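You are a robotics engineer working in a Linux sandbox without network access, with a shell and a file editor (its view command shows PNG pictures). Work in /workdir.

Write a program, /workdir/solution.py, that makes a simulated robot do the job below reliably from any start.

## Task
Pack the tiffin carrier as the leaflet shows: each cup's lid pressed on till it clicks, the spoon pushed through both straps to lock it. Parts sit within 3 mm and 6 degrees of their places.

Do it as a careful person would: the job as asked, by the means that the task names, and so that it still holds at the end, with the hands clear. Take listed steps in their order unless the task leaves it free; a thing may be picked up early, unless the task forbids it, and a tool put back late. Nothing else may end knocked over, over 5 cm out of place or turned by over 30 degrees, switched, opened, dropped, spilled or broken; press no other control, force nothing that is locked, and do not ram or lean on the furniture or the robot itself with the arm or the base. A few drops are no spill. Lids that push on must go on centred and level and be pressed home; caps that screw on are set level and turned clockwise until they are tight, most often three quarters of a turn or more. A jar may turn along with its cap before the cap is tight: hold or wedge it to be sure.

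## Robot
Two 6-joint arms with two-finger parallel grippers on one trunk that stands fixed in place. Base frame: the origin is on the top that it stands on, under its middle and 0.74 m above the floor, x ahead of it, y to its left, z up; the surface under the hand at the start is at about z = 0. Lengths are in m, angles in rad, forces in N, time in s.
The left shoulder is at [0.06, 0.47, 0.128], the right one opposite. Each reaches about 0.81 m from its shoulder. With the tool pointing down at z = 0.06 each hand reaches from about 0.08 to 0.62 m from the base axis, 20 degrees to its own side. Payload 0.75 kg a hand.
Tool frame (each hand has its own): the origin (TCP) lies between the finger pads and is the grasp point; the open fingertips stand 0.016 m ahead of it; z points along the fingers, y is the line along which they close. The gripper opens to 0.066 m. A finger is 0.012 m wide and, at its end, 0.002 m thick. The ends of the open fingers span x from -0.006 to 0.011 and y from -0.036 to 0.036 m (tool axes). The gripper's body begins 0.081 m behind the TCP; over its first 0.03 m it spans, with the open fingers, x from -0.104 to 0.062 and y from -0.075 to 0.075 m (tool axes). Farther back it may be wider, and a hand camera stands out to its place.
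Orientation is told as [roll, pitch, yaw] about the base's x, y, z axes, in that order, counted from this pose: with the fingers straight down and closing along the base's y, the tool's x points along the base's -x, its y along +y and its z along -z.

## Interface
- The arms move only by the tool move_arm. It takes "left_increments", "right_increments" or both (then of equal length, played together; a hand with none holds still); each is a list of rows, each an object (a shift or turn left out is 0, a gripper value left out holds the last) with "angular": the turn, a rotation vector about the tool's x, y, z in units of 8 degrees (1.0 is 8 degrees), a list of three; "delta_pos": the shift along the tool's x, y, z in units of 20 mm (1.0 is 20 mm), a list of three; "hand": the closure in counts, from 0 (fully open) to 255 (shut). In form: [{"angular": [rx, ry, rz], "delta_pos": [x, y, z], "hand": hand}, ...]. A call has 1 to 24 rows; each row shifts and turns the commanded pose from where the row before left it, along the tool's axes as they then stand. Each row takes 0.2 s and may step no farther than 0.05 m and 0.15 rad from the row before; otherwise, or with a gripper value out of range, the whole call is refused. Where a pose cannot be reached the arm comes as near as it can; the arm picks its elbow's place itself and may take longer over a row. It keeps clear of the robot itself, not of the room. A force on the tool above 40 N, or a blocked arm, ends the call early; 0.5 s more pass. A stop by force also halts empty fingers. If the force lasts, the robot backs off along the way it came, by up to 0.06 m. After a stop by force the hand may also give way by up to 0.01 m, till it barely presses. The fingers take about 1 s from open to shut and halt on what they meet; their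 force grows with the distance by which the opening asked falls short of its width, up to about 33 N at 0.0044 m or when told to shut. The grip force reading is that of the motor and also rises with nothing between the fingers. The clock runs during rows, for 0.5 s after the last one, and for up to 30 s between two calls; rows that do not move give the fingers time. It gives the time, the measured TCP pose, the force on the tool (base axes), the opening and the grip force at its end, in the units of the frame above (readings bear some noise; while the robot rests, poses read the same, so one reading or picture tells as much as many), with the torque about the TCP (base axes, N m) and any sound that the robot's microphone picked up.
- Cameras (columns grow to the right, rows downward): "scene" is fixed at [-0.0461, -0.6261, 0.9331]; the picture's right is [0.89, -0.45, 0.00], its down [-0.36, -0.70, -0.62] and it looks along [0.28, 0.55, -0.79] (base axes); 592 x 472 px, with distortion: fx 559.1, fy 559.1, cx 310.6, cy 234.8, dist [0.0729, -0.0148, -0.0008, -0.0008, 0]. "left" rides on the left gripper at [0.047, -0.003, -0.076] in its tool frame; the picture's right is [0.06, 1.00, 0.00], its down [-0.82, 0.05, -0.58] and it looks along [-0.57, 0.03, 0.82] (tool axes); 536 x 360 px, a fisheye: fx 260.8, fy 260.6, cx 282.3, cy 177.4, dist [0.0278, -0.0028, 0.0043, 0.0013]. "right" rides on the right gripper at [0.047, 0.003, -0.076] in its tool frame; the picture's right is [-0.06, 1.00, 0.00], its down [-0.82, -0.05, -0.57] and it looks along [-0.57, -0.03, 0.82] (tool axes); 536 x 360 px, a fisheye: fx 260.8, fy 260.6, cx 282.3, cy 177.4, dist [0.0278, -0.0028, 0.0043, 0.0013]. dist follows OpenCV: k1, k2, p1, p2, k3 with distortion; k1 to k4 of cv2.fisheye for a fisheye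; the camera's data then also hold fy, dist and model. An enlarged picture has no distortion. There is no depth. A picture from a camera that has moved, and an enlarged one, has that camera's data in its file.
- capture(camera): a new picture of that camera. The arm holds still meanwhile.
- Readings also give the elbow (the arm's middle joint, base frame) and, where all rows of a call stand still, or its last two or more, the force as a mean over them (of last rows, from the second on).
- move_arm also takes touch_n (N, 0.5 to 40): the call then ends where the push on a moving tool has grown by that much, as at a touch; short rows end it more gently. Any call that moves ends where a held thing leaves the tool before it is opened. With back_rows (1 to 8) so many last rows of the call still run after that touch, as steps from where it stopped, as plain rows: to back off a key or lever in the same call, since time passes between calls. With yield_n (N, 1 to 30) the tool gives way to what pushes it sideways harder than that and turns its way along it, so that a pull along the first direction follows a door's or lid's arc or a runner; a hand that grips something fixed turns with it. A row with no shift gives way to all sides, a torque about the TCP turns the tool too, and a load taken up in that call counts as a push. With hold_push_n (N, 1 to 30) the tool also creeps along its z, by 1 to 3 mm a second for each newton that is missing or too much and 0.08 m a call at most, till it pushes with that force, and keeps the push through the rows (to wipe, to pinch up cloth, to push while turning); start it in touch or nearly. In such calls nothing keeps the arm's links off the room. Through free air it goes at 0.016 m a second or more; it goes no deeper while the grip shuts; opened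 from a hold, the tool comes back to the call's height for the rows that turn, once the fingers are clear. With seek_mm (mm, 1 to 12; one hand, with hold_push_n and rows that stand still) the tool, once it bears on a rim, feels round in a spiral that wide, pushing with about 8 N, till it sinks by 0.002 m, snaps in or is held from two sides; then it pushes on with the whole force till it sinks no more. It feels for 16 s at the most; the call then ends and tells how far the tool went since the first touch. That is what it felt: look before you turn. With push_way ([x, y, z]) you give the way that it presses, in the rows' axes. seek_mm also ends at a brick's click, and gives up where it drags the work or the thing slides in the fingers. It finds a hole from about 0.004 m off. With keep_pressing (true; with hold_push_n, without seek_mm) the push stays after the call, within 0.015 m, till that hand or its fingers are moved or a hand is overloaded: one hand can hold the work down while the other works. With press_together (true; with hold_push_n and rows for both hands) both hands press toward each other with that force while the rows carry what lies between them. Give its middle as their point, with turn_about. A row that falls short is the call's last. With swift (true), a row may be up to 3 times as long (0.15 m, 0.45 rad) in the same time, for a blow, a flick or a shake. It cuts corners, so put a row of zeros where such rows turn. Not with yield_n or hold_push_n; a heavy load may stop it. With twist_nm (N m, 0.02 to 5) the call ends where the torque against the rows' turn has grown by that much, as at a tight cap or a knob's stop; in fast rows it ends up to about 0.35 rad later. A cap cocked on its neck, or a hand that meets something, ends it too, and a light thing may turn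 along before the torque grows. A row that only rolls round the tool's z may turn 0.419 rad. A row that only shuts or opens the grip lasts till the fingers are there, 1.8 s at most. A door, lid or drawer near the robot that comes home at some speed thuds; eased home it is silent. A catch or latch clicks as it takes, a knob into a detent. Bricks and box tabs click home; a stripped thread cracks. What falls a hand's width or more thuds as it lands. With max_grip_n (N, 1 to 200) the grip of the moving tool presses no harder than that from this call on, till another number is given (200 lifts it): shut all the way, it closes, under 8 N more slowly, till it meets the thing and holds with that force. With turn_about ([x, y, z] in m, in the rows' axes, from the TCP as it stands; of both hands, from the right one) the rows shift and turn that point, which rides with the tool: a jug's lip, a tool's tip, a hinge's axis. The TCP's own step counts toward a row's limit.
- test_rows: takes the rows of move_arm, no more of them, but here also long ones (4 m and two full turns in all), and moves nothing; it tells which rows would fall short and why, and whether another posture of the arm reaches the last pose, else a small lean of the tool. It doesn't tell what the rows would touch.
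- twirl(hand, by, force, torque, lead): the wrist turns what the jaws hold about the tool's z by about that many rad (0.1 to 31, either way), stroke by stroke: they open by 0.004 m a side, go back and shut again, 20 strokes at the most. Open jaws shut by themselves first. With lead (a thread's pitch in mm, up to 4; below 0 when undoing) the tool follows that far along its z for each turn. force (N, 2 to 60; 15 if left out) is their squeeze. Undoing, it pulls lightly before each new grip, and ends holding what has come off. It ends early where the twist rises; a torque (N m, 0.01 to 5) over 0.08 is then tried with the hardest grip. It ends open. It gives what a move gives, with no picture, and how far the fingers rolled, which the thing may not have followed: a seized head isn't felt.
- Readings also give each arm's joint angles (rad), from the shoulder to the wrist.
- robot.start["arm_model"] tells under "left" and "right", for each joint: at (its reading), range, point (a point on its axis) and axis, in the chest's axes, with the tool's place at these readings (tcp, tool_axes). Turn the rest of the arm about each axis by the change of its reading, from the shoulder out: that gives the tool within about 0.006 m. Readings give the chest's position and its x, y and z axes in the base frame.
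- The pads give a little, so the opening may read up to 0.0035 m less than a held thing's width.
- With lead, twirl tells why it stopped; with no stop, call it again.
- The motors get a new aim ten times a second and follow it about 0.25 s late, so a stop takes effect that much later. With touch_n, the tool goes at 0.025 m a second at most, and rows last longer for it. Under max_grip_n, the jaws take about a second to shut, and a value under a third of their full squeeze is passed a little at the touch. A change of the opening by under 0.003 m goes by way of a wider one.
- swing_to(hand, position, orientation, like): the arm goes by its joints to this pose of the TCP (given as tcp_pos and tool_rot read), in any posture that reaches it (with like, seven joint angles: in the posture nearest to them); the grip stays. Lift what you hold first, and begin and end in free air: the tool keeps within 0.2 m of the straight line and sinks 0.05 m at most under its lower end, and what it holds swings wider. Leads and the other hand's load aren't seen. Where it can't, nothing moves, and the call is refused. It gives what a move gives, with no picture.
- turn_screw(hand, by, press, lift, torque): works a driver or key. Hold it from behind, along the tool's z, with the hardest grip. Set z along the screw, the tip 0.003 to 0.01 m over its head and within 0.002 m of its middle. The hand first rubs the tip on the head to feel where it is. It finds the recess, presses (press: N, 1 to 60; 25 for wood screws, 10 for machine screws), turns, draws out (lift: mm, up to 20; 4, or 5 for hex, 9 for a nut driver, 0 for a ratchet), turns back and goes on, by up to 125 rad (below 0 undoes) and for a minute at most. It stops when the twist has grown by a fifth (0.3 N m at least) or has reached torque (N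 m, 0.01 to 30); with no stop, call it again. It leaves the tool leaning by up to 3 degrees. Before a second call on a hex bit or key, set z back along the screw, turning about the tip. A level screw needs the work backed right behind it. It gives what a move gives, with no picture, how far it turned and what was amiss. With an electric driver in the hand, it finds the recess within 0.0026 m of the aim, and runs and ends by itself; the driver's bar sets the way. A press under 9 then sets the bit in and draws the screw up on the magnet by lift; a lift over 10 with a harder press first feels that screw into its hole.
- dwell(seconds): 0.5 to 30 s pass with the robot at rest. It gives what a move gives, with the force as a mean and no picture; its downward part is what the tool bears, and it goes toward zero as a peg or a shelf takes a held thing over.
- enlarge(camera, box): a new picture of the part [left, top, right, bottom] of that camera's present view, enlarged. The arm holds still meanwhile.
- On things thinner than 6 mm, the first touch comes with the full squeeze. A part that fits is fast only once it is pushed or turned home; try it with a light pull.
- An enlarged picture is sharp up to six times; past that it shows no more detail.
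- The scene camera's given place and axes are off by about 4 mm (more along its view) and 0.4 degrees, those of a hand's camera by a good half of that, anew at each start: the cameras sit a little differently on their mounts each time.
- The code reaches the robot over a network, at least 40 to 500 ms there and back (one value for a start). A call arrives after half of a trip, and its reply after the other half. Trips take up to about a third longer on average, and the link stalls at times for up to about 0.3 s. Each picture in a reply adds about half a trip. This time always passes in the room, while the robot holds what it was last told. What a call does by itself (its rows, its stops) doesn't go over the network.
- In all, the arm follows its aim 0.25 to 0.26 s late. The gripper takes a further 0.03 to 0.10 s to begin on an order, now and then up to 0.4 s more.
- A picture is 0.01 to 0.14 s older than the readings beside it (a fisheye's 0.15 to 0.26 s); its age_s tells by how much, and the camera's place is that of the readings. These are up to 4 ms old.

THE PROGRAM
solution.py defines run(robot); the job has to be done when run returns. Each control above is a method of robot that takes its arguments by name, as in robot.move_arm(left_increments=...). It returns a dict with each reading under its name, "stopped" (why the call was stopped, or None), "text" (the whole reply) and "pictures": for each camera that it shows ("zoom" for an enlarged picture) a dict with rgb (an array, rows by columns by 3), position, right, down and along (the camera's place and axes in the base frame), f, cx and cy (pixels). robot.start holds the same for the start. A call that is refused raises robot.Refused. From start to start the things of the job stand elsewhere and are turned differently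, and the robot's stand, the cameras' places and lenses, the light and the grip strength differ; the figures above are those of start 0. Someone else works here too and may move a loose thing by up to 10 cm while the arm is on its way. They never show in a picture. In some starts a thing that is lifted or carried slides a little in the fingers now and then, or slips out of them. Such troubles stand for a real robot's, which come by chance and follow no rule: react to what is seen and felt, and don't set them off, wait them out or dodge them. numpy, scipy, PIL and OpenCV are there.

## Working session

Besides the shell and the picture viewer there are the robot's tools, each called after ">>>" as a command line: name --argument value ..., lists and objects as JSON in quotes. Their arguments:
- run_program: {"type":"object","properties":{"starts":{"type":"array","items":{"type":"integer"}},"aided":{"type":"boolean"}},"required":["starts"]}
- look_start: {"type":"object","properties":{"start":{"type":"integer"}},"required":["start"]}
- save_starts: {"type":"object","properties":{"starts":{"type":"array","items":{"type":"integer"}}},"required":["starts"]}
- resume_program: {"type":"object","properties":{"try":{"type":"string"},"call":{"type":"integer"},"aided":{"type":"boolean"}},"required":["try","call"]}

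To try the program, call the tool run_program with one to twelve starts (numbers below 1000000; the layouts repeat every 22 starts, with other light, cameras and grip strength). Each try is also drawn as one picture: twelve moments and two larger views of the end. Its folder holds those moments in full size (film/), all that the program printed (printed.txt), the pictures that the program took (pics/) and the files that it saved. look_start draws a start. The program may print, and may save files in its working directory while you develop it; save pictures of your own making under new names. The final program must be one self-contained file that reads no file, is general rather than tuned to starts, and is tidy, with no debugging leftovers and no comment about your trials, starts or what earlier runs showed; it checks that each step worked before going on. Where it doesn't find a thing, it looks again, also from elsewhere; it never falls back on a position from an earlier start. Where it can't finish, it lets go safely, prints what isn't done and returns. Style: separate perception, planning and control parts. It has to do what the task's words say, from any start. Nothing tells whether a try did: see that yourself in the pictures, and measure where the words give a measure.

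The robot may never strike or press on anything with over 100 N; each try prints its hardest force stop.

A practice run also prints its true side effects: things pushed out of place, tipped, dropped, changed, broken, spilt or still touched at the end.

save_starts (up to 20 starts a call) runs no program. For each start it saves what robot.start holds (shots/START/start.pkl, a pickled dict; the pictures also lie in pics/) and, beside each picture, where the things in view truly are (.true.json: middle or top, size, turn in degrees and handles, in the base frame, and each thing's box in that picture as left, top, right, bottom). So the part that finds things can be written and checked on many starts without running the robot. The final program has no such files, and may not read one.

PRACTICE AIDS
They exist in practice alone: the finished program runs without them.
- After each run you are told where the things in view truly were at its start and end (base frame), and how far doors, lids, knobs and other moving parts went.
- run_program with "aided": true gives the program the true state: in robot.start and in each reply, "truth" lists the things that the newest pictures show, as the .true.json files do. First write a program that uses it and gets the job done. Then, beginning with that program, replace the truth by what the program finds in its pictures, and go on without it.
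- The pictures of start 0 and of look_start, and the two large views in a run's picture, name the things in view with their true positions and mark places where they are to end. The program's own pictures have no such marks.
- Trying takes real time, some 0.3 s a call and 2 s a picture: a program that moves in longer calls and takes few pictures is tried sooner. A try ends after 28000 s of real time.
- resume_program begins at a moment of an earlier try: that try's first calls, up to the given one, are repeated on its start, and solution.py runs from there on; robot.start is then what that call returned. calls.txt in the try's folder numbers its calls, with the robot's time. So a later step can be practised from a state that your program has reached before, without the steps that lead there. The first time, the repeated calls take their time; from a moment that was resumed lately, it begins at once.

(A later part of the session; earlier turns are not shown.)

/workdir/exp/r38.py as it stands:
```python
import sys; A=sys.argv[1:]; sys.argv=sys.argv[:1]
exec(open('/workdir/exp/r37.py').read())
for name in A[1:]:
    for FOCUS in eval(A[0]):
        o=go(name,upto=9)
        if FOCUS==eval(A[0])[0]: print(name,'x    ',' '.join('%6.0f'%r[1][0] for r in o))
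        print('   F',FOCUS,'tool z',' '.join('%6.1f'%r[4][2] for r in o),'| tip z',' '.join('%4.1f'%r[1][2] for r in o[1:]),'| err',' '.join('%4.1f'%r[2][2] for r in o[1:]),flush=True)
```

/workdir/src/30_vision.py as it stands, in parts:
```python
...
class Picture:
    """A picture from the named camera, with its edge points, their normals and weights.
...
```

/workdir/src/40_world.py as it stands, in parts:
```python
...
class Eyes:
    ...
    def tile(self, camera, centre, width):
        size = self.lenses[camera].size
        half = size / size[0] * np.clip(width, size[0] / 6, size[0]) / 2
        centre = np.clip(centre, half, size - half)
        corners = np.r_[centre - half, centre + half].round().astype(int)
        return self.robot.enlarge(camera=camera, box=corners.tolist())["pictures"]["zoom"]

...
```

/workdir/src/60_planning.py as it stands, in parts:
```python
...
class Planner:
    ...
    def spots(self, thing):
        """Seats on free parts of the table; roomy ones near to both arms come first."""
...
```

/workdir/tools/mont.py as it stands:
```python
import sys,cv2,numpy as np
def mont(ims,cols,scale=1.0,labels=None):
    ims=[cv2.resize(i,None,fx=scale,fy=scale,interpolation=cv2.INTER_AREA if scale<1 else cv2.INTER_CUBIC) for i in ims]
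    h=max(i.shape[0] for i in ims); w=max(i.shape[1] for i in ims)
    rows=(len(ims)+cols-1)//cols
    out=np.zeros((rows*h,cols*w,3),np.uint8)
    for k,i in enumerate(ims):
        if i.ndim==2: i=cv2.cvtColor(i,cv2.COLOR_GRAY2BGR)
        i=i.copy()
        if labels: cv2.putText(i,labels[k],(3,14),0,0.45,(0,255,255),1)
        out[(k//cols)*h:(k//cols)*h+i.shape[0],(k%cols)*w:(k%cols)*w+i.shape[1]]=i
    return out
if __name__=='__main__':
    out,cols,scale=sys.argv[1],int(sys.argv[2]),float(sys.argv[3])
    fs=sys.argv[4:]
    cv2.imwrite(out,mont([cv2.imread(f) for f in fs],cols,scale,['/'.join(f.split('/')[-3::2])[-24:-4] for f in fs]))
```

```bash
cd /workdir; cat src/40_world.py; cat src/80_job.py; cat exp/r37.py
```

```text
# ======================================================================================
# Perception: the world model
# ======================================================================================

STILL = spread(0, 0, 0, 0)
Match = namedtuple("Match", "fit slack")


class Thing:
    """A part or a camera, with its pose relative to its bearer: a limb, a thing or none."""

    def __init__(self, kind, local, bearer=None):
        self.kind, self.shape = kind, SHAPES.get(kind)
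        self.local, self.bearer = local, bearer

    def pose(self):
        return base_of(self.bearer) @ self.local

    def goes_with(self, other):
        return other in (self, self.bearer) or isinstance(self.bearer, Thing) and self.bearer.goes_with(other)

    def turn(self, turn):
        self.local = self.local @ turn

    def correct(self, change):
        self.local = nudged(self.local, change)


def base_of(bearer):
    return np.eye(4) if bearer is None else bearer.pose()


def axes_of(bearer):
    """Turns a delta from the bearer's axes into the base's."""
    return np.kron(np.eye(2), base_of(bearer)[:3, :3])


def stacked(readings):
    rows, values, noises = zip(*readings)
    return np.concatenate(rows), np.concatenate(values), block_diag(*noises)


class World:
    """A Kalman filter over the poses of things and cameras and the errors of the limbs.

    A thing that has gone missing stays among the things, as an obstacle, until it is found.
    """

    def __init__(self, start):
        self.things, self.slots, self.doubt = [], {}, np.zeros((0, 0))
        self.limbs = {name: self.enrol(Limb(name, start), Limb.DOUBT) for name in HANDS}
        self.clutter, self.ground = [], ConvexHull([*ring(0.05), self.limbs["left"].shoulder[:2, 3]])
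        self.cameras = {}
        for name, data in start["pictures"].items():
            limb = self.limbs.get(name)
            camera = Thing("camera", inverse(base_of(limb)) @ camera_pose(data), limb)
            doubt = spread(2.3, 2.8, 0.25, 0.25) if limb else spread(5, 6, 0.45, 0.45)
            self.cameras[name] = self.enrol(camera, doubt)
        self.missing = [self.enrol(Thing(kind, pose()), np.zeros((6, 6)))
                        for kind, count in KIT.items() for _ in range(count)]

    def enrol(self, item, doubt):
        slot = self.slots[item] = slice(len(self.doubt), len(self.doubt) + len(doubt))
        self.doubt = np.pad(self.doubt, (0, len(doubt)))
        self.doubt[slot, slot] = doubt
        return item

    def known(self):
        return [thing for thing in self.things if not any(map(thing.goes_with, self.missing))]

    def lost(self):
        return [thing for thing in self.things if thing in self.missing]

    def loose(self, kind):
        return [thing for thing in self.known() if thing.kind == kind and thing.bearer is None]

    def lose(self, thing):
        """Takes it that the thing is no longer where it was; if it was carried, it has fallen."""
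        self.hand_over(thing, None)
        thing.local = levelled(thing.local, 0)
        self.missing.append(thing)

    def find(self, thing, place, doubt):
        """Takes a missing thing to be at this place, whatever was known of it before."""
        slot = self.slots[thing]
        self.doubt[slot] = self.doubt[:, slot] = 0
        self.doubt[slot, slot] = doubt
        thing.bearer, thing.local = None, place
        self.missing.remove(thing)
        if thing not in self.things:
            self.ground = ConvexHull(np.r_[self.ground.points, carry(place, thing.shape.skin[::12])[:, :2]])
            self.things.append(thing)
            if thing.kind == "spoon":
                self.clutter.append((SPOON_REST, levelled(place, 0)))

    def held_by(self, limb):
        return next((thing for thing in self.things if thing.bearer is limb), None)

    def slopes(self, item, origin):
        """How the item's delta about this origin depends on the state."""
        if item is None:
            return np.zeros((6, len(self.doubt)))
        is_limb = isinstance(item, Limb)
        result = self.slopes(None if is_limb else item.bearer, origin)
        own = item.sensitivity() if is_limb else axes_of(item.bearer)
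        result[:, self.slots[item]] = lever(origin - item.pose()[:3, 3]) @ own
        return result

    def surprise(self, rows, values, noise):
        return values @ np.linalg.solve(rows @ self.doubt @ rows.T + noise, values)

    def update(self, rows, values, noise):
        shared = rows @ self.doubt
        gain = np.linalg.solve(shared @ rows.T + noise, shared).T
        lessened = self.doubt - gain @ shared
        self.doubt = (lessened + lessened.T) / 2
        for item, slot in self.slots.items():
            item.correct(gain[slot] @ values)

    def loosen(self, thing, doubt):
        """Allows that the thing has moved on its bearer."""
        axes, slot = axes_of(thing.bearer), self.slots[thing]
        self.doubt[slot, slot] += axes.T @ doubt @ axes

    def unsettle(self, limb, angles):
        """Allows that the joints' offsets have changed by about these angles."""
        index = self.slots[limb].start + np.arange(6)
        self.doubt[index, index] += np.square(angles)

    def pin(self, thing, place, doubt, reference=None):
        """Takes in that the thing stands at this place, as seen from the reference."""
        origin = thing.pose()[:3, 3]
        rows = self.slopes(thing, origin) - self.slopes(reference, origin)
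        self.update(rows, difference(place, thing.pose()), doubt)

    def hand_over(self, thing, bearer):
        place = thing.pose()
        change = np.eye(len(self.doubt))
        change[self.slots[thing]] = axes_of(bearer).T @ (self.slopes(thing, place[:3, 3])
                                                         - self.slopes(bearer, place[:3, 3]))
        self.doubt = change @ self.doubt @ change.T
        thing.bearer, thing.local = bearer, inverse(base_of(bearer)) @ place

    def overhang(self, points):
        """How far points lie beyond the part of the table on which the job's things were seen."""
        planes = self.ground.equations
        return max(0, (points[:, :2] @ planes[:, :2].T + planes[:, 2]).max())

    def fixtures(self):
        return [(HEAD_POLE, pose())] + [limb.base() for limb in self.limbs.values()] + self.clutter


class Eyes:
    """Takes pictures and corrects the world model by them."""

    def __init__(self, robot, world):
        self.robot, self.world = robot, world
        self.lenses = {name: Lens(data) for name, data in robot.start["pictures"].items()}

    def hand_picture(self, limb):
        picture = Picture(self.robot.capture(camera=limb.name)["pictures"][limb.name], limb.name)
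        start = self.robot.start
        mount = inverse(Limb(limb.name, start).pose()) @ camera_pose(start["pictures"][limb.name])
        limb.read_pose(picture.read_pose @ inverse(mount))
        return picture

    def tile(self, camera, centre, width):
        size = self.lenses[camera].size
        half = size / size[0] * np.clip(width, size[0] / 6, size[0]) / 2
        centre = np.clip(centre, half, size - half)
        corners = np.r_[centre - half, centre + half].round().astype(int)
        return self.robot.enlarge(camera=camera, box=corners.tolist())["pictures"]["zoom"]

    def scene_picture(self, *things, margin=0.03):
        """An enlarged view of these things."""
        lens, view = self.lenses["scene"], inverse(self.world.cameras["scene"].pose())
        points = np.concatenate([carry(view @ thing.pose(), thing.shape.skin) for thing in things])
        pixels = lens.project(points)
        extent = np.ptp(pixels, axis=0) + 2 * margin * lens.focal / points[:, 2].mean()
        centre = (pixels.min(axis=0) + pixels.max(axis=0)) / 2
        return Picture(self.tile("scene", centre, (extent / lens.size).max() * lens.size[0]), "scene")

    def close_ups(self, limb, point):
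        """Views of a point from a hand and from the scene camera, enlarged as far as they stay sharp."""
        spots = {name: self.lenses[name].project(carry(inverse(self.world.cameras[name].pose()), point))
                 for name in (limb.name, "scene")}
        return [Picture(self.tile(name, spot, 0), name) for name, spot in spots.items()
                if self.lenses[name].shows(spot, border=-10)]

    def overview(self):
        size = self.lenses["scene"].size
        return Picture(mosaic([self.tile("scene", size * [u, v], 0.37 * size[0])
                               for u, v in itertools.product((0, 0.5, 1), repeat=2)]), "scene")

    def screens(self, picture, things=(), margin=-0.3 * MM):
        """What may hide these things in the picture."""
        world = self.world
        screens = [(*fixture, 3 * MM) for fixture in world.fixtures()]
        for name, limb in world.limbs.items():
            if name == picture.camera:
                screens += [(*link, 1.2 * MM) for link in limb.shapes() if link[0] is not PALM]
            else:
                screens += [(*link, 3 * MM) for link in limb.shapes()]
        return screens + [(t.shape, t.pose(), margin) for t in world.known() if t not in things]

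    def outline(self, picture, thing):
        return visible_outline(thing.shape, thing.pose(), picture, self.world.cameras[picture.camera].pose(),
                               self.screens(picture, [thing]))

    def match(self, picture, anchor, samples, slack):
        """Fits edge samples that go with the anchor, which may have moved within the slack."""
        world, camera = self.world, self.world.cameras[picture.camera]
        origin = samples[:, 0].mean(axis=0)
        slopes = world.slopes(anchor, origin) - world.slopes(camera, origin)
        shift = lever(origin - base_of(anchor)[:3, 3])
        return Fit(picture, camera.pose(), samples, origin,
                   slopes @ world.doubt @ slopes.T + shift @ slack @ shift.T)

    def reading(self, fit, anchor, blur=STILL):
        """Rows, values and noise for the filter; the blur is what the samples' own errors leave open."""
        camera = self.world.cameras[fit.picture.camera]
        slopes = self.world.slopes(anchor, fit.origin) - self.world.slopes(camera, fit.origin)
        floor = np.hypot(0.2, 0.4 * fit.pixel / MM)
        noise = np.eye(6) + fit.rows @ (blur + spread(floor, floor, 0.25, 0.2)) @ fit.rows.T
        return fit.rows @ slopes, fit.values, noise

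    def best_fit(self, picture, thing, slacks):
        """Fits a thing with all that it bears, trying ever wider slacks while the fit is poor.

        A short arc fits any rim, so a glimpse of a round thing gets no slack.
        """
        outlines = [self.outline(picture, part) for part in self.world.things if part.goes_with(thing)]
        samples, share = np.concatenate([outline for outline, _ in outlines]), max(share for _, share in outlines)
        if len(samples) < 16 or share < 0.15:
            return None
        if thing.kind in ROUND and share < 0.3:
            slacks = ()
        best = Match(self.match(picture, thing, samples, STILL), slacks[0] if slacks else STILL)
        for rank, slack in enumerate(slacks):
            fit = self.match(picture, thing, samples, slack)
            if fit.quality > (max(best.fit.quality + 0.08, 0.5) if rank else best.fit.quality + 0.03):
                best = Match(fit, slack)
            if best.fit.quality > 0.6:
                break
        return best

    def accept(self, matches, thing):
        """Takes in fits, the best first, if they agree with each other and, within their slack, with the model."""
        world, doubt = self.world, self.world.doubt.copy()
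        reading = stacked([self.reading(fit, thing) for fit, _ in matches])
        if world.surprise(*reading) > 6 + 4 * len(matches):
            if matches[-1].fit.quality < min(0.63, matches[0].fit.quality - 0.08):
                return False
            world.loosen(thing, max((slack for _, slack in matches), key=np.trace))
        if world.surprise(*reading) > 40:
            world.doubt = doubt
            return False
        world.update(*reading)
        return True

    def measure(self, pictures, thing, *slacks, least=0.42):
        """Corrects the pose of a thing, which may have moved within the slacks before the pictures.

        Tells whether it is there, or None if the pictures cannot show that.
        """
        matches = list(filter(None, (self.best_fit(picture, thing, slacks) for picture in pictures)))
        good = sorted((m for m in matches if m.fit.quality > least), key=lambda m: -m.fit.quality)
        before = thing.pose()
        if not (good and (self.accept(good, thing) or self.accept(good[:1], thing))):
            return False if matches else None
        if len(slacks) > 1 and deviation(thing.pose(), before, thing.shape.skin).max() > 10 * MM:
            self.world.loosen(thing, slacks[0])
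            return self.measure(pictures, thing)
        return True

    def calibrate(self, limb):
        """Takes a picture with a hand's camera and corrects that limb and the things around it."""
        picture = self.hand_picture(limb)
        self.check_mount(picture)
        self.align(picture)
        return picture

    def align(self, picture):
        """Finds where a hand's camera is from all the things that are roughly known."""
        limb = self.world.limbs[picture.camera]
        samples = np.concatenate([self.outline(picture, thing)[0] for thing in self.world.known()
                                  if not thing.goes_with(limb)] + [np.zeros((0, 4, 3))])
        if len(samples) > 30:
            fit = self.match(picture, None, samples, spread(2, 2, 0.1, 0.1))
            reading = self.reading(fit, None, spread(2, 2, 0.5, 0.5))
            if fit.quality > 0.3 and self.world.surprise(*reading) < 30:
                self.world.update(*reading)

    def check_mount(self, picture):
        """Finds how a hand's camera sits from the fingers that it shows."""
        limb, camera = self.world.limbs[picture.camera], self.world.cameras[picture.camera]
        samples = np.concatenate([visible_outline(*finger, picture, camera.pose(), [])[0]
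                                  for finger in limb.shapes()[3:]])
        blur = spread(0.2, 0.3, 0.3, 0.3)
        fit = self.match(picture, limb, samples, blur)
        reading = self.reading(fit, limb, blur)
        if fit.quality > 0.5 and self.world.surprise(*reading) < 30:
            self.world.update(*reading)


# ======================================================================================
# The job: handling one thing
# ======================================================================================

FINGERTIPS = np.array([PAD + [0, 0.01, 0], PAD - [0, 0.01, 0]])


def view(x, y, yaw, lean=0):
    return pose([x, y, SAFE_HEIGHT], rot_z(yaw * DEG) @ rot_y(lean * DEG) @ TOOL_DOWN)


RESTS = {"left": view(0.30, 0.47, 35), "right": view(0.06, -0.88, -90)}
VIEWS = [("left", RESTS["left"]), ("right", view(0.36, -0.33, 35, 10)), ("right", view(0.28, -0.42, 0, 15)),
< truncated lines 319-376 >
...s["right"])
        for picture in self.look_from(limb, above), self.eyes.scene_picture(frame, margin=0.05):
            self.tracker.check_frame(picture)
            Search(self.eyes, picture).run(floor)

    def seek(self, thing, floor=0):
        """Looks for a missing thing near where it was, on a floor in the carrier and all over the table."""
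        eyes, world, tracker = self.eyes, self.world, self.tracker
        if thing in world.lost():
            tracker.take_stock(eyes.hand_picture(self.limb))
        if thing in world.lost():
            tracker.take_stock(eyes.scene_picture(thing, margin=0.14))
        if floor and thing in world.missing:
            self.search_carrier(floor)
        if thing in world.missing:
            self.survey([thing])
        if thing in world.missing:
            raise Unfinished(f"the {thing.kind} is nowhere to be seen")

    def pick(self, kind):
        """The loose thing of this kind that is nearest to the frame."""
        if not self.world.loose(kind):
            self.seek(next(thing for thing in self.world.missing if thing.kind == kind))
        return min(self.world.loose(kind), key=lambda thing: distance(thing, self.tracker.frame.pose()))

    def take(self, thing, transfer):
        def above(height):
            tool = thing.pose() @ grasp.tool
            return raised(tool, digging(tool, grasp.width)) @ pose(height * unit(tool[2, :3] * [1, 0, 1]))

        self.park(*(limb for limb in self.arms if limb is not transfer.limb))
        limb, grasp = self.limb, self.grasp = transfer.limb, transfer.grasp
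        arm, eyes, tracker = self.arm, self.eyes, self.tracker
        thing.turn(transfer.turn)
        hover = lookout(thing, above(0))
        self.approach(limb, hover)
        if norm(difference(limb.pose(), hover)[:3]) > 25 * MM:
            tracker.check_frame(eyes.scene_picture(tracker.frame, margin=0.08))
            arm.slide(hover, FAST / 2)
        if self.planner.gauge(limb, FULL_OPENING)(limb.joints) > FREE_AIR / 2:
            arm.grip(FULL_OPENING)
        picture = eyes.calibrate(limb)
        tracker.recognise(picture, thing)
        tracker.review(picture, hover, thing)
        if deviation(lookout(thing, above(0)), hover, FINGERTIPS).max() > 15 * MM:
            raise Setback("it has been moved")
        if thing.kind in TIERS:
            tracker.check_lugs(thing, NUDGED, picture)
        arm.slide(above(27 * MM), opening=grasp.opening)
        tracker.recognise(eyes.hand_picture(limb), thing)
        arm.settle(above(25 * MM), FINGERTIPS, (2.5, 6))
        arm.slide(above(3 * MM))
        arm.settle(above(0), FINGERTIPS, (1, 1.5))
        if deviation(limb.pose(), above(0), FINGERTIPS).max() > 9 * MM:
            raise Blocked("something is in the hand's way")
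        if digging(raised(above(0), -MM), grasp.width):
            arm.press(limb.pose(), -2 * UP)
        arm.grip(0, grasp.force)
        if not grasp.least < limb.opening < grasp.width + 3 * MM:
            arm.grip(grasp.opening)
            grasp.cost += 1
            self.world.loosen(thing, spread(4, 8, 5, 4) if thing.kind == "spoon" else NUDGED)
            raise Setback("the fingers missed it")
        self.world.hand_over(thing, limb)
        self.world.loosen(thing, slip_of(thing) + spread(1, 1, 1, 1))

    def check_hold(self, thing, seat):
        """A thing that has twisted in the fingers may only go back to the table."""
        if self.limb.opening < 0.6 * MM:
            self.world.lose(thing)
            raise Setback("it has slipped out of the fingers")
        if seat.base and self.limb.opening < 0.45 * self.grasp.width:
            raise Setback("it has twisted in the fingers")

    def deliver(self, thing, seat):
        """Carries what is held to a seat and presses it on; unless it has to click, it is let go there."""
        station = seat.station_of(thing)
        if station in (None, len(seat.way) - 1):
            self.lift(self.limb)
            self.check_hold(thing, seat)
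            self.tracker.follow([self.eyes.hand_picture(self.limb)], thing)
            turn, station = self.planner.turn_for(thing, self.grasp, seat), len(seat.way) - 1
            if turn is None:
                raise Setback("it cannot be put there as it sits in the hand")
            thing.turn(inverse(turn))
            self.approach(self.limb, seat.pose(station) @ inverse(thing.local))
            if thing.kind in TIERS:
                self.tracker.check_lugs(thing, slip_of(thing))
        else:
            thing.turn(seat.nearest_turn(thing))
        self.arm.clicked = False
        self.lead_in(thing, seat, station)
        self.press_on(thing, seat)
        if seat.then:
            self.tracker.join(thing, seat, SLID)
        elif not isinstance(seat, Stroke):
            self.let_go(thing, seat)

    def lead_in(self, thing, seat, station):
        """Leads what is held from station to station; where it snags, it goes back by one."""
        def goal():
            return seat.pose(station) @ pose(seat.tight * shift * MM) @ inverse(thing.local)

        limb, arm, planned = self.limb, self.arm, thing.local
        shift, shifts = 0, itertools.cycle((1.2, -1.2, 0, 2.4, -2.4, 0))
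        advanced, retreats = False, 0
        try:
            while retreats < 9:
                if seat.then and arm.clicked:
                    return
                self.check_hold(thing, seat)
                seen = self.tracker.watch(limb, thing, seat) or seat.base is None
                turned = tilt_of(inverse(planned) @ thing.local) > MOST_TILT
                if turned and not self.planner.has_room(thing, self.grasp, seat):
                    raise Setback("it has turned in the fingers")
                skin = carry(thing.local, thing.shape.skin)
                if seen and not seat.snags(limb.pose(), goal(), skin):
                    arm.settle(goal(), skin, seat.aims[station], seat.direction(), free=station > 0)
                    if station == 0:
                        return
                    station, advanced = station - 1, True
                else:
                    if advanced and abs(seat.slant(thing)) > 2 * DEG:
                        shift = np.clip(shift + 1.5 * np.sign(seat.slant(thing)), -2.4, 2.4)
                    elif advanced:
                        shift = next(shifts)
                    station, advanced, retreats = min(station + 1, len(seat.way) - 1), False, retreats + 1
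                arm.slide(goal(), 1.5 * SLOW, free=station > 0)
            raise Setback("it does not go in")
        except Setback:
            self.back_out(seat, station)
            raise

    def back_out(self, seat, station):
        """Goes back along the seat's way without turning the hand."""
        tool, (here, *places) = self.limb.pose(), seat.poses()[station:]
        for place in places:
            self.arm.slide(pose(place[:3, 3] - here[:3, 3]) @ tool, 1.5 * SLOW)

    def press_on(self, thing, seat):
        arm, goal = self.arm, seat.pose() @ inverse(thing.local)
        for force in seat.forces:
            arm.press(goal, -UP * force)
            if arm.clicked:
                break
        if seat.then and not arm.clicked:
            arm.slide(seat.pose(2) @ inverse(thing.local))
            self.world.loosen(seat.base, SLID)
            raise Setback("it did not click")
        if seat.forces:
            arm.relax()

    def pull_test(self, lid, seat):
        """A click may go unheard: the lid is on if its cup comes up with it."""
        self.lift(self.limb)
        self.check_hold(lid, seat)
        return self.tracker.cup_hangs(self.limb, lid, seat)

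    def let_go(self, thing, seat):
        self.world.hand_over(thing, seat.base)
        self.arm.grip(self.grasp.release)
        self.arm.slide(raised(self.limb.pose(), 45 * MM))
        self.tracker.see_off(self.limb, thing, seat)

    def spot_for(self, thing):
        """A free spot on the table for a thing as it sits in the hand, or None."""
        spots = self.planner.spots(thing)
        return next((spot for spot in spots if self.planner.turn_for(thing, self.grasp, spot) is not None), None)

    def fill(self, seat, thing):
        """Brings a thing to its seat; after a setback it goes on from how things then stand."""
        grasps, spot, setbacks, blocks = grasps_for(thing), None, 0, 0
        for _ in range(18):
            seat = seat.then if seat.then and seat.base.bearer is thing else seat
            try:
                if self.tracker.frame in self.world.missing:
                    self.seek(self.tracker.frame)
                elif thing in self.world.missing:
                    self.seek(thing, seat.base and seat.pose()[2, 3])
                elif thing.bearer is self.limb:
                    if setbacks:
                        self.arm.grip(0, self.grasp.force)
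                    if setbacks and seat.then and self.pull_test(thing, seat):
                        seat = seat.then
                    self.deliver(thing, (self.spot_for(thing) if setbacks > 2 else spot) or seat)
                    if isinstance(seat, Stroke) and thing.bearer:
                        return
                elif seat.holds(thing):
                    return
                elif (transfer := self.planner.transfer(thing, seat, grasps)).limb:
                    self.take(thing, transfer)
                    spot, setbacks = None if transfer.seat is seat else transfer.seat, 0
                else:
                    self.sweep_in(thing)
            except Setback as setback:
                print(f"{thing.kind}: {setback}")
                setbacks += 1
                if isinstance(setback, Blocked):
                    grasps, blocks = [grasp for grasp in grasps if grasp is not self.grasp], blocks + 1
                if blocks > 3:
                    break
        raise Unfinished(f"the {thing.kind} could not be brought to its place")

    def sweep_in(self, thing):
        """Sweeps a cup or lid that no hand can take nearer with the spoon."""
        if thing.kind not in ROUND or thing.bearer:
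            raise Unfinished(f"no arm can bring the {thing.kind} to its place")
        spoon = self.pick("spoon")
        self.fill(self.planner.stroke(spoon, thing), spoon)
        self.world.lose(thing)
        self.withdraw()

    def withdraw(self):
        """Sets down what is still held, on a free spot if possible, and takes both hands away."""
        for attempt in range(4):
            with suppress(Setback):
                thing = self.world.held_by(self.limb)
                spot = thing and attempt < 2 and self.spot_for(thing)
                if spot:
                    self.deliver(thing, spot)
                elif thing:
                    self.arm.slide(raised(self.limb.pose(), -self.planner.descent(self.limb)))
                    self.world.hand_over(thing, None)
                    self.arm.grip(self.grasp.release)
                self.park(self.limb, *self.arms)


# ======================================================================================
# The job: the leaflet's steps
# ======================================================================================

class Packer:
    """Packs the carrier from the bottom up."""

    def __init__(self, handler):
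        self.handler, self.world, self.frame = handler, handler.world, handler.tracker.frame
        self.to_do = ["rice tier", "empty tier", *["pickle cup"] * 3, *["lid"] * 3,
                      "empty tier", *["chutney cup"] * 3, *["lid"] * 3, "cover", "spoon"]

    def put_next(self, seat):
        thing = self.handler.pick(self.to_do[0])
        self.handler.fill(seat, thing)
        self.to_do.pop(0)
        return thing

    def lock_side(self):
        """The frame looks the same from both ends; the spoon's bowl goes where the arms reach better."""
        spoon, planner = self.handler.pick("spoon"), self.handler.planner
        return min((0, np.pi), key=lambda side: planner.effort(spoon, spoon_seat(self.frame, side).poses()))

    def pack(self):
        self.handler.survey(list(self.world.missing), least=2)
        self.handler.pick("frame")
        self.put_next(tier_seat(self.frame, 0))
        side = self.lock_side()
        bearings = np.add(CUP_BEARINGS, side)
        for level in (1, 2):
            dish = self.put_next(tier_seat(self.frame, level))
            cups = [self.put_next(cup_seat(dish, bearing)) for bearing in bearings]
            for cup, bearing in zip(cups, bearings):
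                self.put_next(lid_seat(cup, dish, bearing))
        self.put_next(cover_seat(self.frame))
        self.put_next(spoon_seat(self.frame, side))


def run(robot):
    handler = Handler(robot)
    packer = Packer(handler)
    try:
        packer.pack()
    except (Setback, Unfinished) as reason:
        print(f"Not finished: {reason}. Not packed: {', '.join(packer.to_do)}.")
    handler.withdraw()
# open-loop replay of the spoon's watches with the present perception
exec(open('/workdir/tools/replay.py').read())
load(None,False)
import io,contextlib
def go(name,show=(),upto=99):
    i,w,g,limb,thing,seat,frame=pickle.load(open('/tmp/sp_%s.pkl'%name,'rb')); w.ground=ConvexHull(g)
    R=Replay(name); R.i=i; T=Tracker.__new__(Tracker); T.eyes=Eyes(R,w); T.world=w; T.frame=frame
    ims={}; out=[]
    def hook(picture,anchor,fit):
        if R.i in show and anchor is thing and picture.camera!='scene':
            k=1.0; im=ims[R.i]=bgr(picture.rgb,k,min(2.5,200/np.percentile(picture.rgb,97)))
            px=fit.projection(fit.delta)[0]; dots(im,px[fit.hits>0],(0,255,255),k,20); dots(im,px[fit.hits==0],(255,0,255),k,20)
    DEV.hook=hook
    while R.i<len(R.log)-3 and len(out)<upto:
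        n,k,d=R.log[R.i]
        if ''.join(x[0][0] for x in R.log[R.i:R.i+4])=='ceee':
            tr={t['name']:t for x in R.log[R.i:R.i+4] for t in x[2].get('truth',[])}
            with suppress(Setback): T.watch(limb,thing,seat)
            F=pose(tr['tiffin frame']['centre'],rot_z(tr['tiffin frame']['yaw']*DEG)); 
            mid=carry(thing.pose(),UP*-2.6*MM)-carry(frame.pose(),UP*101.7*MM)-(np.array(tr['locking spoon']['centre'])-F[:3,3])
            tip=carry(inverse(seat.pose())@thing.pose(),SPOON_TIP)-SPOON_TIP
            out.append((R.i,tip*1e3,mid@seat.pose()[:3,:3]*1e3,carry(thing.local,SPOON_TIP)@inverse(limb.pose())[:3,:3]*1e3, carry(thing.local,SPOON_TIP)*1e3))
        else:
            R.i+=1
            if 'left_tcp_pos' in d and n not in('capture','enlarge'):
                for l in w.limbs.values():
                    b=l.joints; l.read(d); w.unsettle(l,0.002*np.sqrt(abs(l.joints-b)))
    if ims: cv2.imwrite('/tmp/a.png',mont(list(ims.values()),3,1,[str(n) for n in ims]))
    return out
if __name__=='__main__' and len(sys.argv)>1:
    for c,tip,mid,_,loc in go(sys.argv[1],[int(a) for a in sys.argv[2:]]): print(c,'tip',tip,'mid err',mid,'tip in tool',loc)
```

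```bash
cd /workdir; cat src/55_tracker.py; cat src/70_control.py
```

```text
# ======================================================================================
# Perception: keeping track of things that may have moved
# ======================================================================================

SLID, NUDGED, TIPPED = spread(2, 0.1, 0.1, 0.5), spread(3, 0.1, 0.1, 3), spread(3, 2, 2.5, 3)
SHOVED, MOVED = spread(12, 0.1, 0.1, 8), spread(45, 0.1, 0.1, 15)


def slip_of(thing):
    """How far a held thing may slide and turn between the pads."""
    shift = lever(thing.pose()[:3, 3] - carry(thing.bearer.pose(), PAD)) @ axes_of(thing.bearer)
    return shift @ np.diag(np.square([2 * MM, 0.5 * MM, 2 * MM, 4 * DEG, 4 * DEG, 2.5 * DEG])) @ shift.T


def play_of(part):
    """How far a part of the stack may slide at a touch."""
    return SLID / 25 if part.kind in (*TIERS, "cover") else SLID


def distance(thing, place):
    return norm(thing.pose()[:2, 3] - place[:2, 3])


class Tracker:
    """Checks that things are where the world model has them."""

    def __init__(self, eyes):
        self.eyes, self.world = eyes, eyes.world
        self.frame = next(thing for thing in self.world.missing if thing.kind == "frame")

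    def take_bearings(self, picture, *without):
        """Refines the camera's pose together with the poses of the things on the table."""
        for thing in sorted(self.world.known(), key=lambda t: distance(t, picture.read_pose)):
            if thing.bearer is None and thing not in without:
                self.eyes.measure([picture], thing)

    def take_stock(self, picture):
        """Looks for what is missing; a thing that was lost may have pushed others aside."""
        self.take_bearings(picture)
        for thing in self.world.lost():
            self.review(picture, thing.pose(), thing, reach=0.3)
        Search(self.eyes, picture).run()

    def review(self, picture, place, without, reach=0.15):
        """Checks the things around a place; one that is not seen counts as moved if it shows up elsewhere."""
        world = self.world
        unseen = [thing for thing in world.known()
                  if thing.bearer is None and thing not in (without, self.frame) and distance(thing, place) < reach
                  and self.eyes.measure([picture], thing, NUDGED) is False]
        if unseen:
            world.missing += unseen
            Search(self.eyes, picture).run()
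            world.missing = [thing for thing in world.missing if thing not in unseen]

    def recognise(self, picture, thing):
        """Makes sure of a thing that is about to be taken; the scene camera has the second word."""
        eyes = self.eyes
        if not (eyes.measure([picture], thing, NUDGED, SHOVED)
                or eyes.measure([eyes.scene_picture(thing)], thing, NUDGED, least=0.65)):
            self.world.lose(thing)
            raise Setback("it is not where it was")
        if thing.kind == "spoon":
            self.lay_flat(thing)

    def lay_flat(self, spoon):
        """A spoon that seems to lie about flat on its rest or on the table does so exactly."""
        below, (_, rest) = levelled(spoon.pose(), 0), self.world.clutter[0]
        place = below @ (SPOON_ON_REST if deviation(below, rest, SPOON_REST.skin)[0] < 30 * MM else SPOON_ON_TABLE)
        if deviation(spoon.pose(), place, [0 * UP, 80 * MM * AHEAD])[1] < 6 * MM:
            self.world.pin(spoon, place, spread(50, 0.7, 0.4, 50))

    def check_lugs(self, tier, slack, *pictures):
        """From afar a tier's lugs are easily mistaken; close pictures settle where they are."""
        eyes, scores = self.eyes, np.zeros(len(LUG_TURNS))
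        close_up = eyes.scene_picture(tier)
        for picture in (*pictures, close_up) if eyes.measure([close_up], tier, slack) else pictures:
            scores += Search(eyes, picture).lug_scores(tier.kind, tier.pose(), eyes.screens(picture, [tier]))
        if scores.max() > scores[[-2, -1, 0, 1, 2]].max() + (0.5 if pictures else 1.3):
            tier.turn(LUG_TURNS[scores.argmax()])
            self.world.loosen(tier, spread(1, 0, 0, 3))
            raise Setback("its lugs are elsewhere than they seemed")

    def check_frame(self, *pictures):
        """Follows the frame with all that is in it; tells whether it seems to stand upright."""
        world, frame = self.world, self.frame
        before = frame.pose()
        world.loosen(frame, NUDGED / 200)
        gone = self.eyes.measure(pictures, frame, NUDGED, TIPPED, SHOVED, MOVED) is False
        tilt = tilt_of(frame.pose())
        if tilt > 0.2 * DEG:
            world.loosen(frame, TIPPED)
            world.pin(frame, levelled(frame.pose(), 0), spread(50, 0.1, 0.05, 50))
        if gone and not any(thing.kind in TIERS and distance(thing, before) < 50 * MM
                            and thing.pose()[2, 3] < frame.shape.high[2] for thing in world.things):
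            world.lose(frame)
            raise Setback("the frame is not where it was")
        if distance(frame, before) > 15 * MM:
            raise Setback("the frame has been moved")
        return tilt < 1.2 * DEG and not gone

    def neighbours(self, thing, seat):
        """The other parts in the frame at about the seat's height; a cup right under a lid cannot be made out."""
        covered = seat.then and seat.miss(thing)[1] < 12.5 * MM and seat.base
        return [part for part in self.world.things
                if part not in (self.frame, covered) and part.goes_with(self.frame) and not part.goes_with(thing)
                and part.bearer.kind != "lid" and abs(part.pose()[2, 3] - seat.pose()[2, 3]) < 40 * MM]

    def follow(self, pictures, thing):
        """Measures a thing that is held or was just let go; tells whether it is there.

        While it is held, a hidden thing counts as there, and so does a spoon that stands on edge.
        """
        held = isinstance(thing.bearer, Limb)
        if held and thing.kind == "spoon" and thing.bearer.opening < 7.5 * MM:
            return True
        slack = slip_of(thing) if held else TIPPED
        self.world.loosen(thing, slack / 200)
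        seen = self.eyes.measure(pictures, thing, slack, 9 * slack)
        return held if seen is None else seen

    def watch(self, limb, thing, seat):
        """Looks with two cameras at a thing near its seat; tells whether both are in order."""
        eyes = self.eyes
        shown = [thing, self.frame] if seat.base else [thing]
        pictures = [eyes.hand_picture(limb), eyes.scene_picture(*shown)]
        self.take_bearings(pictures[0], *shown)
        seen = self.follow(pictures, thing)
        steady = seat.base is None or self.check_frame(*pictures)
        for part in self.neighbours(thing, seat) if seat.base else []:
            eyes.measure(pictures, part, play_of(part))
        if seat.base and thing.kind == "spoon" and thing.bearer is limb:
            self.sight_tip(thing)
        return seen and steady

    def sight_tip(self, spoon):
        """The slots leave the spoon's tip little room, so close-ups have the last word on where it is."""
        pictures = self.eyes.close_ups(spoon.bearer, carry(spoon.pose(), SPOON_TIP))
        self.eyes.measure(pictures, self.frame, SLID)
        self.world.loosen(spoon, slip_of(spoon) / 25)
        self.eyes.measure(pictures, spoon, slip_of(spoon) / 4)

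    def join(self, lid, seat, slack):
        """Takes in that a lid is fast on its cup, which may have moved within the slack."""
        self.world.loosen(seat.base, slack)
        self.world.pin(lid, seat.pose(), spread(0.2, 0.4, 0.5, 50), seat.base)
        self.world.hand_over(seat.base, lid)

    def cup_hangs(self, limb, lid, seat):
        """Tells whether the cup hangs under the lifted lid rather than stands where it stood."""
        def evidence(picture):
            samples = eyes.outline(picture, cup)[0]
            samples = samples[samples[:, 0, 2] < lid.pose()[2, 3] - 8 * MM]
            return len(samples) > 10 and (eyes.match(picture, cup, samples, SLID / 4).quality - 0.55) * len(samples)

        eyes, cup, scores = self.eyes, seat.base, []
        pictures = [eyes.hand_picture(limb), eyes.scene_picture(lid, self.frame)]
        self.follow(pictures, lid)
        for local in inverse(cup.bearer.pose()) @ lid.pose() @ inverse(seat.way[0]), cup.local:
            cup.local = local
            scores.append(sum(map(evidence, pictures)))
        if scores[0] > scores[1] + 15:
            self.join(lid, seat, spread(10, 100, 10, 0))
        return cup.bearer is lid

    def see_off(self, limb, thing, seat):
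        """Looks at a thing that was let go; if it stands about level on its support, it does so exactly."""
        world = self.world
        world.loosen(thing, TIPPED / 4)
        for part in [self.frame, *self.neighbours(thing, seat)] if seat.base else []:
            world.loosen(part, play_of(part) / 9)
        if not (self.watch(limb, thing, seat) or self.watch(limb, thing, seat)):
            raise Setback("it is not seen where it was put")
        thing.turn(seat.nearest_turn(thing))
        if seat.forces and deviation(raised(thing.pose(), 2 * MM), seat.pose(), thing.shape.skin)[1] < 6 * MM:
            nested = seat.base is self.frame and seat.miss(thing)[0] < 6 * MM
            world.pin(thing, seat.pose(), spread(0.6 if nested else 50, 0.3, 0.15, 50), seat.base)


# ======================================================================================
# Control
# ======================================================================================

FAST, STEADY, SLOW = 0.17, 0.06, 0.03


class Arm:
    """Drives a limb. A joint rests off its command by its droop and trails it by its friction."""

    FRICTION = np.array([[3, 9, 8, 2.5, 4.5, 2.5], [0, 1.8, 0, 0, 0, 0]]) * 1e-3
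    DROOP = np.array([[0, 3.5, 0, 0, 1.5, 0], [0, 3, 1.7, 8, 4, 0]]) * 1e-3
    COMPLIANCE = np.array([7, 4.2, 2, 25, 12, 60]) * 1e-3

    def __init__(self, robot, world, limb):
        self.robot, self.world, self.limb = robot, world, limb
        self.aim = limb.reckoned(limb.joints)
        self.trims = {way: np.zeros(6) for way in (-1, 1)}
        self.reply, self.clicked = robot.start, False

    def call(self, control, **arguments):
        try:
            self.reply = control(**arguments)
        except self.robot.Refused as refusal:
            raise Setback(f"a move was refused: {refusal}") from refusal
        self.clicked |= any(sound in str(self.reply.get("heard")) for sound in ("snap", "click"))
        for limb in self.world.limbs.values():
            before = limb.joints
            limb.read(self.reply)
            self.world.unsettle(limb, 0.002 * np.sqrt(abs(limb.joints - before)))
        if self.reply["stopped"]:
            self.aim = self.limb.reckoned(self.limb.joints)
            trouble = Setback if "left the tool" in self.reply["stopped"] else Blocked
            raise trouble(f"the arm {self.reply['stopped']}")

    def play(self, rows, opening, **options):
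        if opening is not None:
            rows[0]["hand"] = int(round(255 * (1 - opening / FULL_OPENING)))
        for chunk in np.array_split(rows, -(-len(rows) // 24)):
            self.call(self.robot.move_arm, **{self.limb.name + "_increments": list(chunk)}, **options)

    def command(self, joints, ways, push=0 * UP):
        """The joint command that holds these readings, each joint moving one way or resting."""
        held = self.world.held_by(self.limb)
        forces = [(2, PAD, -push)] + ([(2, held.local[:3, 3], -UP * WEIGHTS[held.kind])] if held else [])
        load = gravity_torques(joints)
        trim = (self.trims[1] * (1 + ways) + self.trims[-1] * (1 - ways)) / 2
        return (joints + trim + ways * (self.FRICTION[0] + self.FRICTION[1] * abs(load))
                - self.DROOP[0] - self.DROOP[1] * load - self.COMPLIANCE * joint_torques(joints, forces))

    def send(self, commands, opening=None):
        """Plays joint commands as rows; the robot keeps its last aim between calls."""
        rows = []
        for goal in map(self.limb.reckoned, commands):
            start, delta = self.aim, difference(goal, self.aim)
            count = int(max(norm(delta[:3]) / 0.048, norm(delta[3:]) / 0.145)) + 1
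            for k in range(count):
                aim = nudged(start, delta * (k + 1) / count)
                step = inverse(self.aim) @ aim
                rows.append({"delta_pos": (step[:3, 3] / 0.02).tolist(),
                             "angular": (vector_of(step[:3, :3]) / (8 * DEG)).tolist()})
                self.aim = aim
        self.play(rows, opening)

    def regain_aim(self):
        """Sets the robot's aim anew, as it shifts it by itself near its body; a straight elbow is bent up."""
        name, joints = self.limb.name, self.limb.joints
        posture = list(self.reply[name + "_joint angles"])
        if posture[3] < 0.33:
            joints = bent(joints, 1.1)
            posture[1::2] = joints[[1, 2, 4]].tolist()
        aim = self.limb.reckoned(self.command(joints, 0))
        angles = Rotation.from_matrix(aim[:3, :3] @ TOOL_DOWN).as_euler("xyz")
        with suppress(Setback):
            self.call(self.robot.swing_to, hand=name, position=aim[:3, 3].tolist(),
                      orientation=angles.tolist(), like=posture)
            self.aim = aim

    def paced(self, path, speed):
        """One joint vector for each row of a path, starting and ending softly."""
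        tools = [self.limb.reckoned(joints) for joints in path]
        deltas = np.array([difference(b, a) for a, b in zip(tools, tools[1:])])
        effort = np.cumsum(np.r_[0, np.maximum(norm(deltas[:, :3]), 0.3 * norm(deltas[:, 3:])) + 1e-9])
        count = int(effort[-1] / (0.2 * speed) + min(2, effort[-1] / 0.01)) + 1
        rates = np.minimum(2.5, np.minimum(np.arange(count), np.arange(count)[::-1]) + 1)
        marks = np.cumsum(rates) / rates.sum() * effort[-1]
        return list(np.array([np.interp(marks, effort, column) for column in np.transpose(path)]).T)

    def follow(self, legs, speed, free=True, opening=None):
        """Follows joint paths, leading each joint by its friction; in free air it learns the lead."""
        commands, last = [], self.limb.joints
        for path in legs:
            rows = self.paced([last] + path, speed)
            moves = np.ptp([last] + rows, axis=0) > 0.0012
            for joints in rows:
                ways, last = np.sign(joints - last) * moves, joints
                commands.append(self.command(joints, ways))
        self.send(commands + commands[-1:] + [self.command(last, 0)], opening)
        if free and abs(last - self.limb.joints).max() > 0.025:
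            self.regain_aim()
        elif free:
            for way, trim in self.trims.items():
                trim += 0.3 * (ways == way) * np.clip(last - self.limb.joints, -0.008, 0.008)
                trim.clip(-0.015, 0.015, out=trim)

    def slide(self, goal, speed=STEADY, free=True, opening=None):
        path = straight(self.limb, self.limb.pose(), goal)
        if abs(np.diff([self.limb.joints] + path, axis=0)).max() > 0.6:
            raise Setback("the arm cannot go straight there")
        self.follow([path], speed, free, opening)

    def settle(self, goal, points, tolerance, direction=UP, free=True):
        """Tries until these points of the tool are within the tolerance (mm, across and along)."""
        for _ in range(5):
            if (deviation(self.limb.pose(), goal, points, direction) < np.multiply(tolerance, MM)).all():
                break
            self.slide(goal, SLOW, free)

    def press(self, goal, push):
        """Aims at the goal while the fingertips push with this force."""
        joints = self.limb.solve(goal)
        ways = np.clip((self.limb.solve(pose(unit(push) * MM) @ goal) - joints) / 0.001, -1, 1)
        start = joints_for(inverse(self.limb.shoulder) @ self.aim)
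        self.send(np.linspace(start, self.command(joints, ways, push), 4)[1:])

    def relax(self):
        self.send([self.command(self.limb.joints, 0)])

    def grip(self, opening, force=FULL_SQUEEZE):
        self.play([{}], opening, max_grip_n=force)
```

```bash
cd /workdir; export OMP_NUM_THREADS=1 OPENBLAS_NUM_THREADS=1; nproc; python3 - <<'E'
import sys; sys.path.insert(0,'tools'); from sub import sub
sub('40','[Picture(self.tile(name, spot, 0), name) for name, spot in spots.items()','[Picture(self.tile(name, spot, 0), name, point) for name, spot in spots.items()')
E
cat tools/build.sh; cat tools/replay.py | head -40; bash tools/build.sh; for n in 038_start239 038_start226 038_start223 038_start234; do (timeout 500 python3 exp/r38.py "(1,5,10)" $n > /tmp/o_$n 2>&1 &) ; done; sleep 100; cat /tmp/o_038*
```

```text
1
#!/bin/bash
# build.sh final | build.sh [experiment.py]
cd /workdir
if [ "$1" = final ]; then cat src/*.py > solution.py; else cat src/*.py tools/dev.py ${1:-exp/full.py} > solution.py; fi
python3 -m py_compile solution.py && wc -l solution.py
# replays a try's replies through its own program (or the present one); use: exec(open(..).read()) then play(run, ...)
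import sys,pickle,json,glob,numpy as np,cv2
sys.path.insert(0,'/workdir/tools')
from mont import mont
class Halt(BaseException): pass
def load(run,own=True):
    f=f'/workdir/runs/{run}/solution.py' if own else '/workdir/solution.py'
    exec(compile(open(f).read(),f,'exec'),globals())
def loadlog(run):
    start,log=pickle.load(open(f'/workdir/runs/{run}/log.pkl','rb'))
    files=sorted((f for f in glob.glob(f'/workdir/runs/{run}/pics/*.png') if '/000_' not in f),key=lambda f:int(f.split('/')[-1].split('_')[0])); k=0
    for name,kw,d in log:
        for c,p in d['pictures'].items(): p['file']=files[k] if k<len(files) else None; k+=1
    return start,log
def withrgb(p):
    im=cv2.imdecode(p['png'],1) if 'png' in p else cv2.imread(p['file'])
    return dict(p,rgb=im[...,::-1].copy())
class Replay:
    class Refused(Exception): pass
    def __init__(s,run,stop=None):
        s.start,s.log=loadlog(run); s.i=0; s.stop=stop or len(s.log)
    def __getattr__(s,name):
        def f(**kw):
            if s.i>=s.stop: raise Halt()
            n,k,d=s.log[s.i]
            if n!=name: print('DIVERGED at',s.i,n,name); raise Halt()
            s.i+=1
            return dict(d,pictures={c:withrgb(p) for c,p in d['pictures'].items()})
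        return f
def dots(im,uv,col=(0,255,255),k=1,r=12):
    for u in uv:
        if abs(u).max()<5000: cv2.circle(im,(int((u[0]+.5)*k*16-8),int((u[1]+.5)*k*16-8)),r,col,-1,cv2.LINE_AA,4)
def bgr(rgb,k=1,gain=1.0): return cv2.resize(np.clip(rgb[...,::-1]*float(gain),0,255).astype(np.uint8),None,fx=k,fy=k,interpolation=cv2.INTER_CUBIC if k>=1 else cv2.INTER_AREA)
def play(name,stop=None,show=(),k=1.4,cols=2):
    ims={}; keep={}
    def hook(picture,anchor,fit):
        n=len(DEV.log); keep['picture']=picture
        if n in show:
            if n not in ims: ims[n]=bgr(picture.rgb,k,min(2.5,200/np.percentile(picture.rgb,97)))
            px=fit.projection(fit.delta)[0]
2475 solution.py
038_start223 x        184    187    163    155    135     91     46     29     20
   F 1 tool z   10.5   10.6   11.9   12.3   11.7   10.9    9.1    7.7    6.6 | tip z -2.3 -2.4 -1.0 -0.3  0.6  1.1  1.1  1.1 | err  1.5  0.5  0.0  0.3  0.4  1.4  1.1  0.5
   F 5 tool z   10.4   10.5   10.5   10.7   11.0   10.5    9.3    7.7    5.5 | tip z -2.3 -1.1  0.5  0.3  0.9  0.8  0.9  2.0 | err  1.5  0.9  0.5  0.5  0.5  1.0  0.6  0.3
   F 10 tool z   10.5   10.5   10.5   10.7   11.1   10.8    9.0    7.5    5.6 | tip z -2.3 -1.1  0.4  0.0  0.5  1.0  1.1  1.4 | err  1.5  0.9  0.5  0.2  0.4  1.2  0.3  0.1
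038_start226 x        185    185    163    186    162    153    136     90     45
   F 1 tool z   58.6   58.8   62.3   60.7   62.5   62.9   61.8   58.9   49.4 | tip z -1.0 -5.0 -0.6 -4.7 -3.1 -1.7 -0.3  5.5 | err  0.8 -0.2  0.5 -0.4 -0.7 -0.1  0.5  1.0
   F 5 tool z   58.6   58.7   59.1   59.2   59.4   59.8   59.5   58.0   49.0 | tip z -1.0 -1.7  1.0 -1.6 -0.2  0.5  0.4  5.7 | err  1.0  0.8  0.9  0.4  0.4  0.7  0.8  1.0
   F 10 tool z   58.6   58.7   59.0   59.1   59.3   59.4   59.5   57.9   48.9 | tip z -0.9 -1.7  1.0 -1.6  0.1  0.4  0.4  5.7 | err  1.0  0.9  1.0  0.6  0.3  0.6  0.7  0.9
038_start234 x        185    186    162    152    134     90     45     30     19
   F 1 tool z    9.7    9.8   10.0   10.0    9.6    6.7    6.3    6.1    5.3 | tip z -1.4 -0.0  0.2  1.0  2.8  0.5  0.5  1.2 | err  2.0  0.8  1.1  1.9  1.3  1.3  0.6  1.2
   F 5 tool z    9.7    9.7    9.7    9.9    9.2    7.3    6.1    5.9    5.6 | tip z -1.2  0.0  0.1  1.3  2.1  0.7  0.5  0.6 | err  1.9  0.5  0.7  1.6  0.9  1.3  0.5  0.8
   F 10 tool z    9.7    9.7    9.9   10.0    9.2    7.0    6.0    5.8    5.6 | tip z -1.3 -0.2 -0.0  1.2  2.4  0.7  0.7  0.6 | err  1.9  0.4  0.6  1.5  0.9  1.2  0.4  0.5
038_start239 x        176    186    165    161    163    162    162    162    162
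   F 1 tool z   58.4   58.7   62.0   62.4   62.7   59.6   58.0   56.8   54.8 | tip z  1.6 -2.6 -1.7 -1.4 -2.9  2.1  1.5  2.0 | err  0.5 -1.3 -1.2 -0.9 -1.8 -0.7 -2.2 -1.5
   F 5 tool z   58.5   58.6   58.8   58.1   58.5   61.5   54.5   52.2   50.3 | tip z  1.8  0.7  2.8  3.0 -5.0  5.7  6.3  6.7 | err  0.9 -0.1  0.4  0.5 -2.3  0.4 -0.6  0.1
   F 10 tool z   58.4   58.6   58.8   58.1   58.5   54.7   54.3   52.1   50.2 | tip z  1.8  0.7  2.8  3.0  2.1  5.8  6.2  6.7 | err  0.8 -0.2  0.4  0.5  0.0  0.3 -0.6  0.2
```

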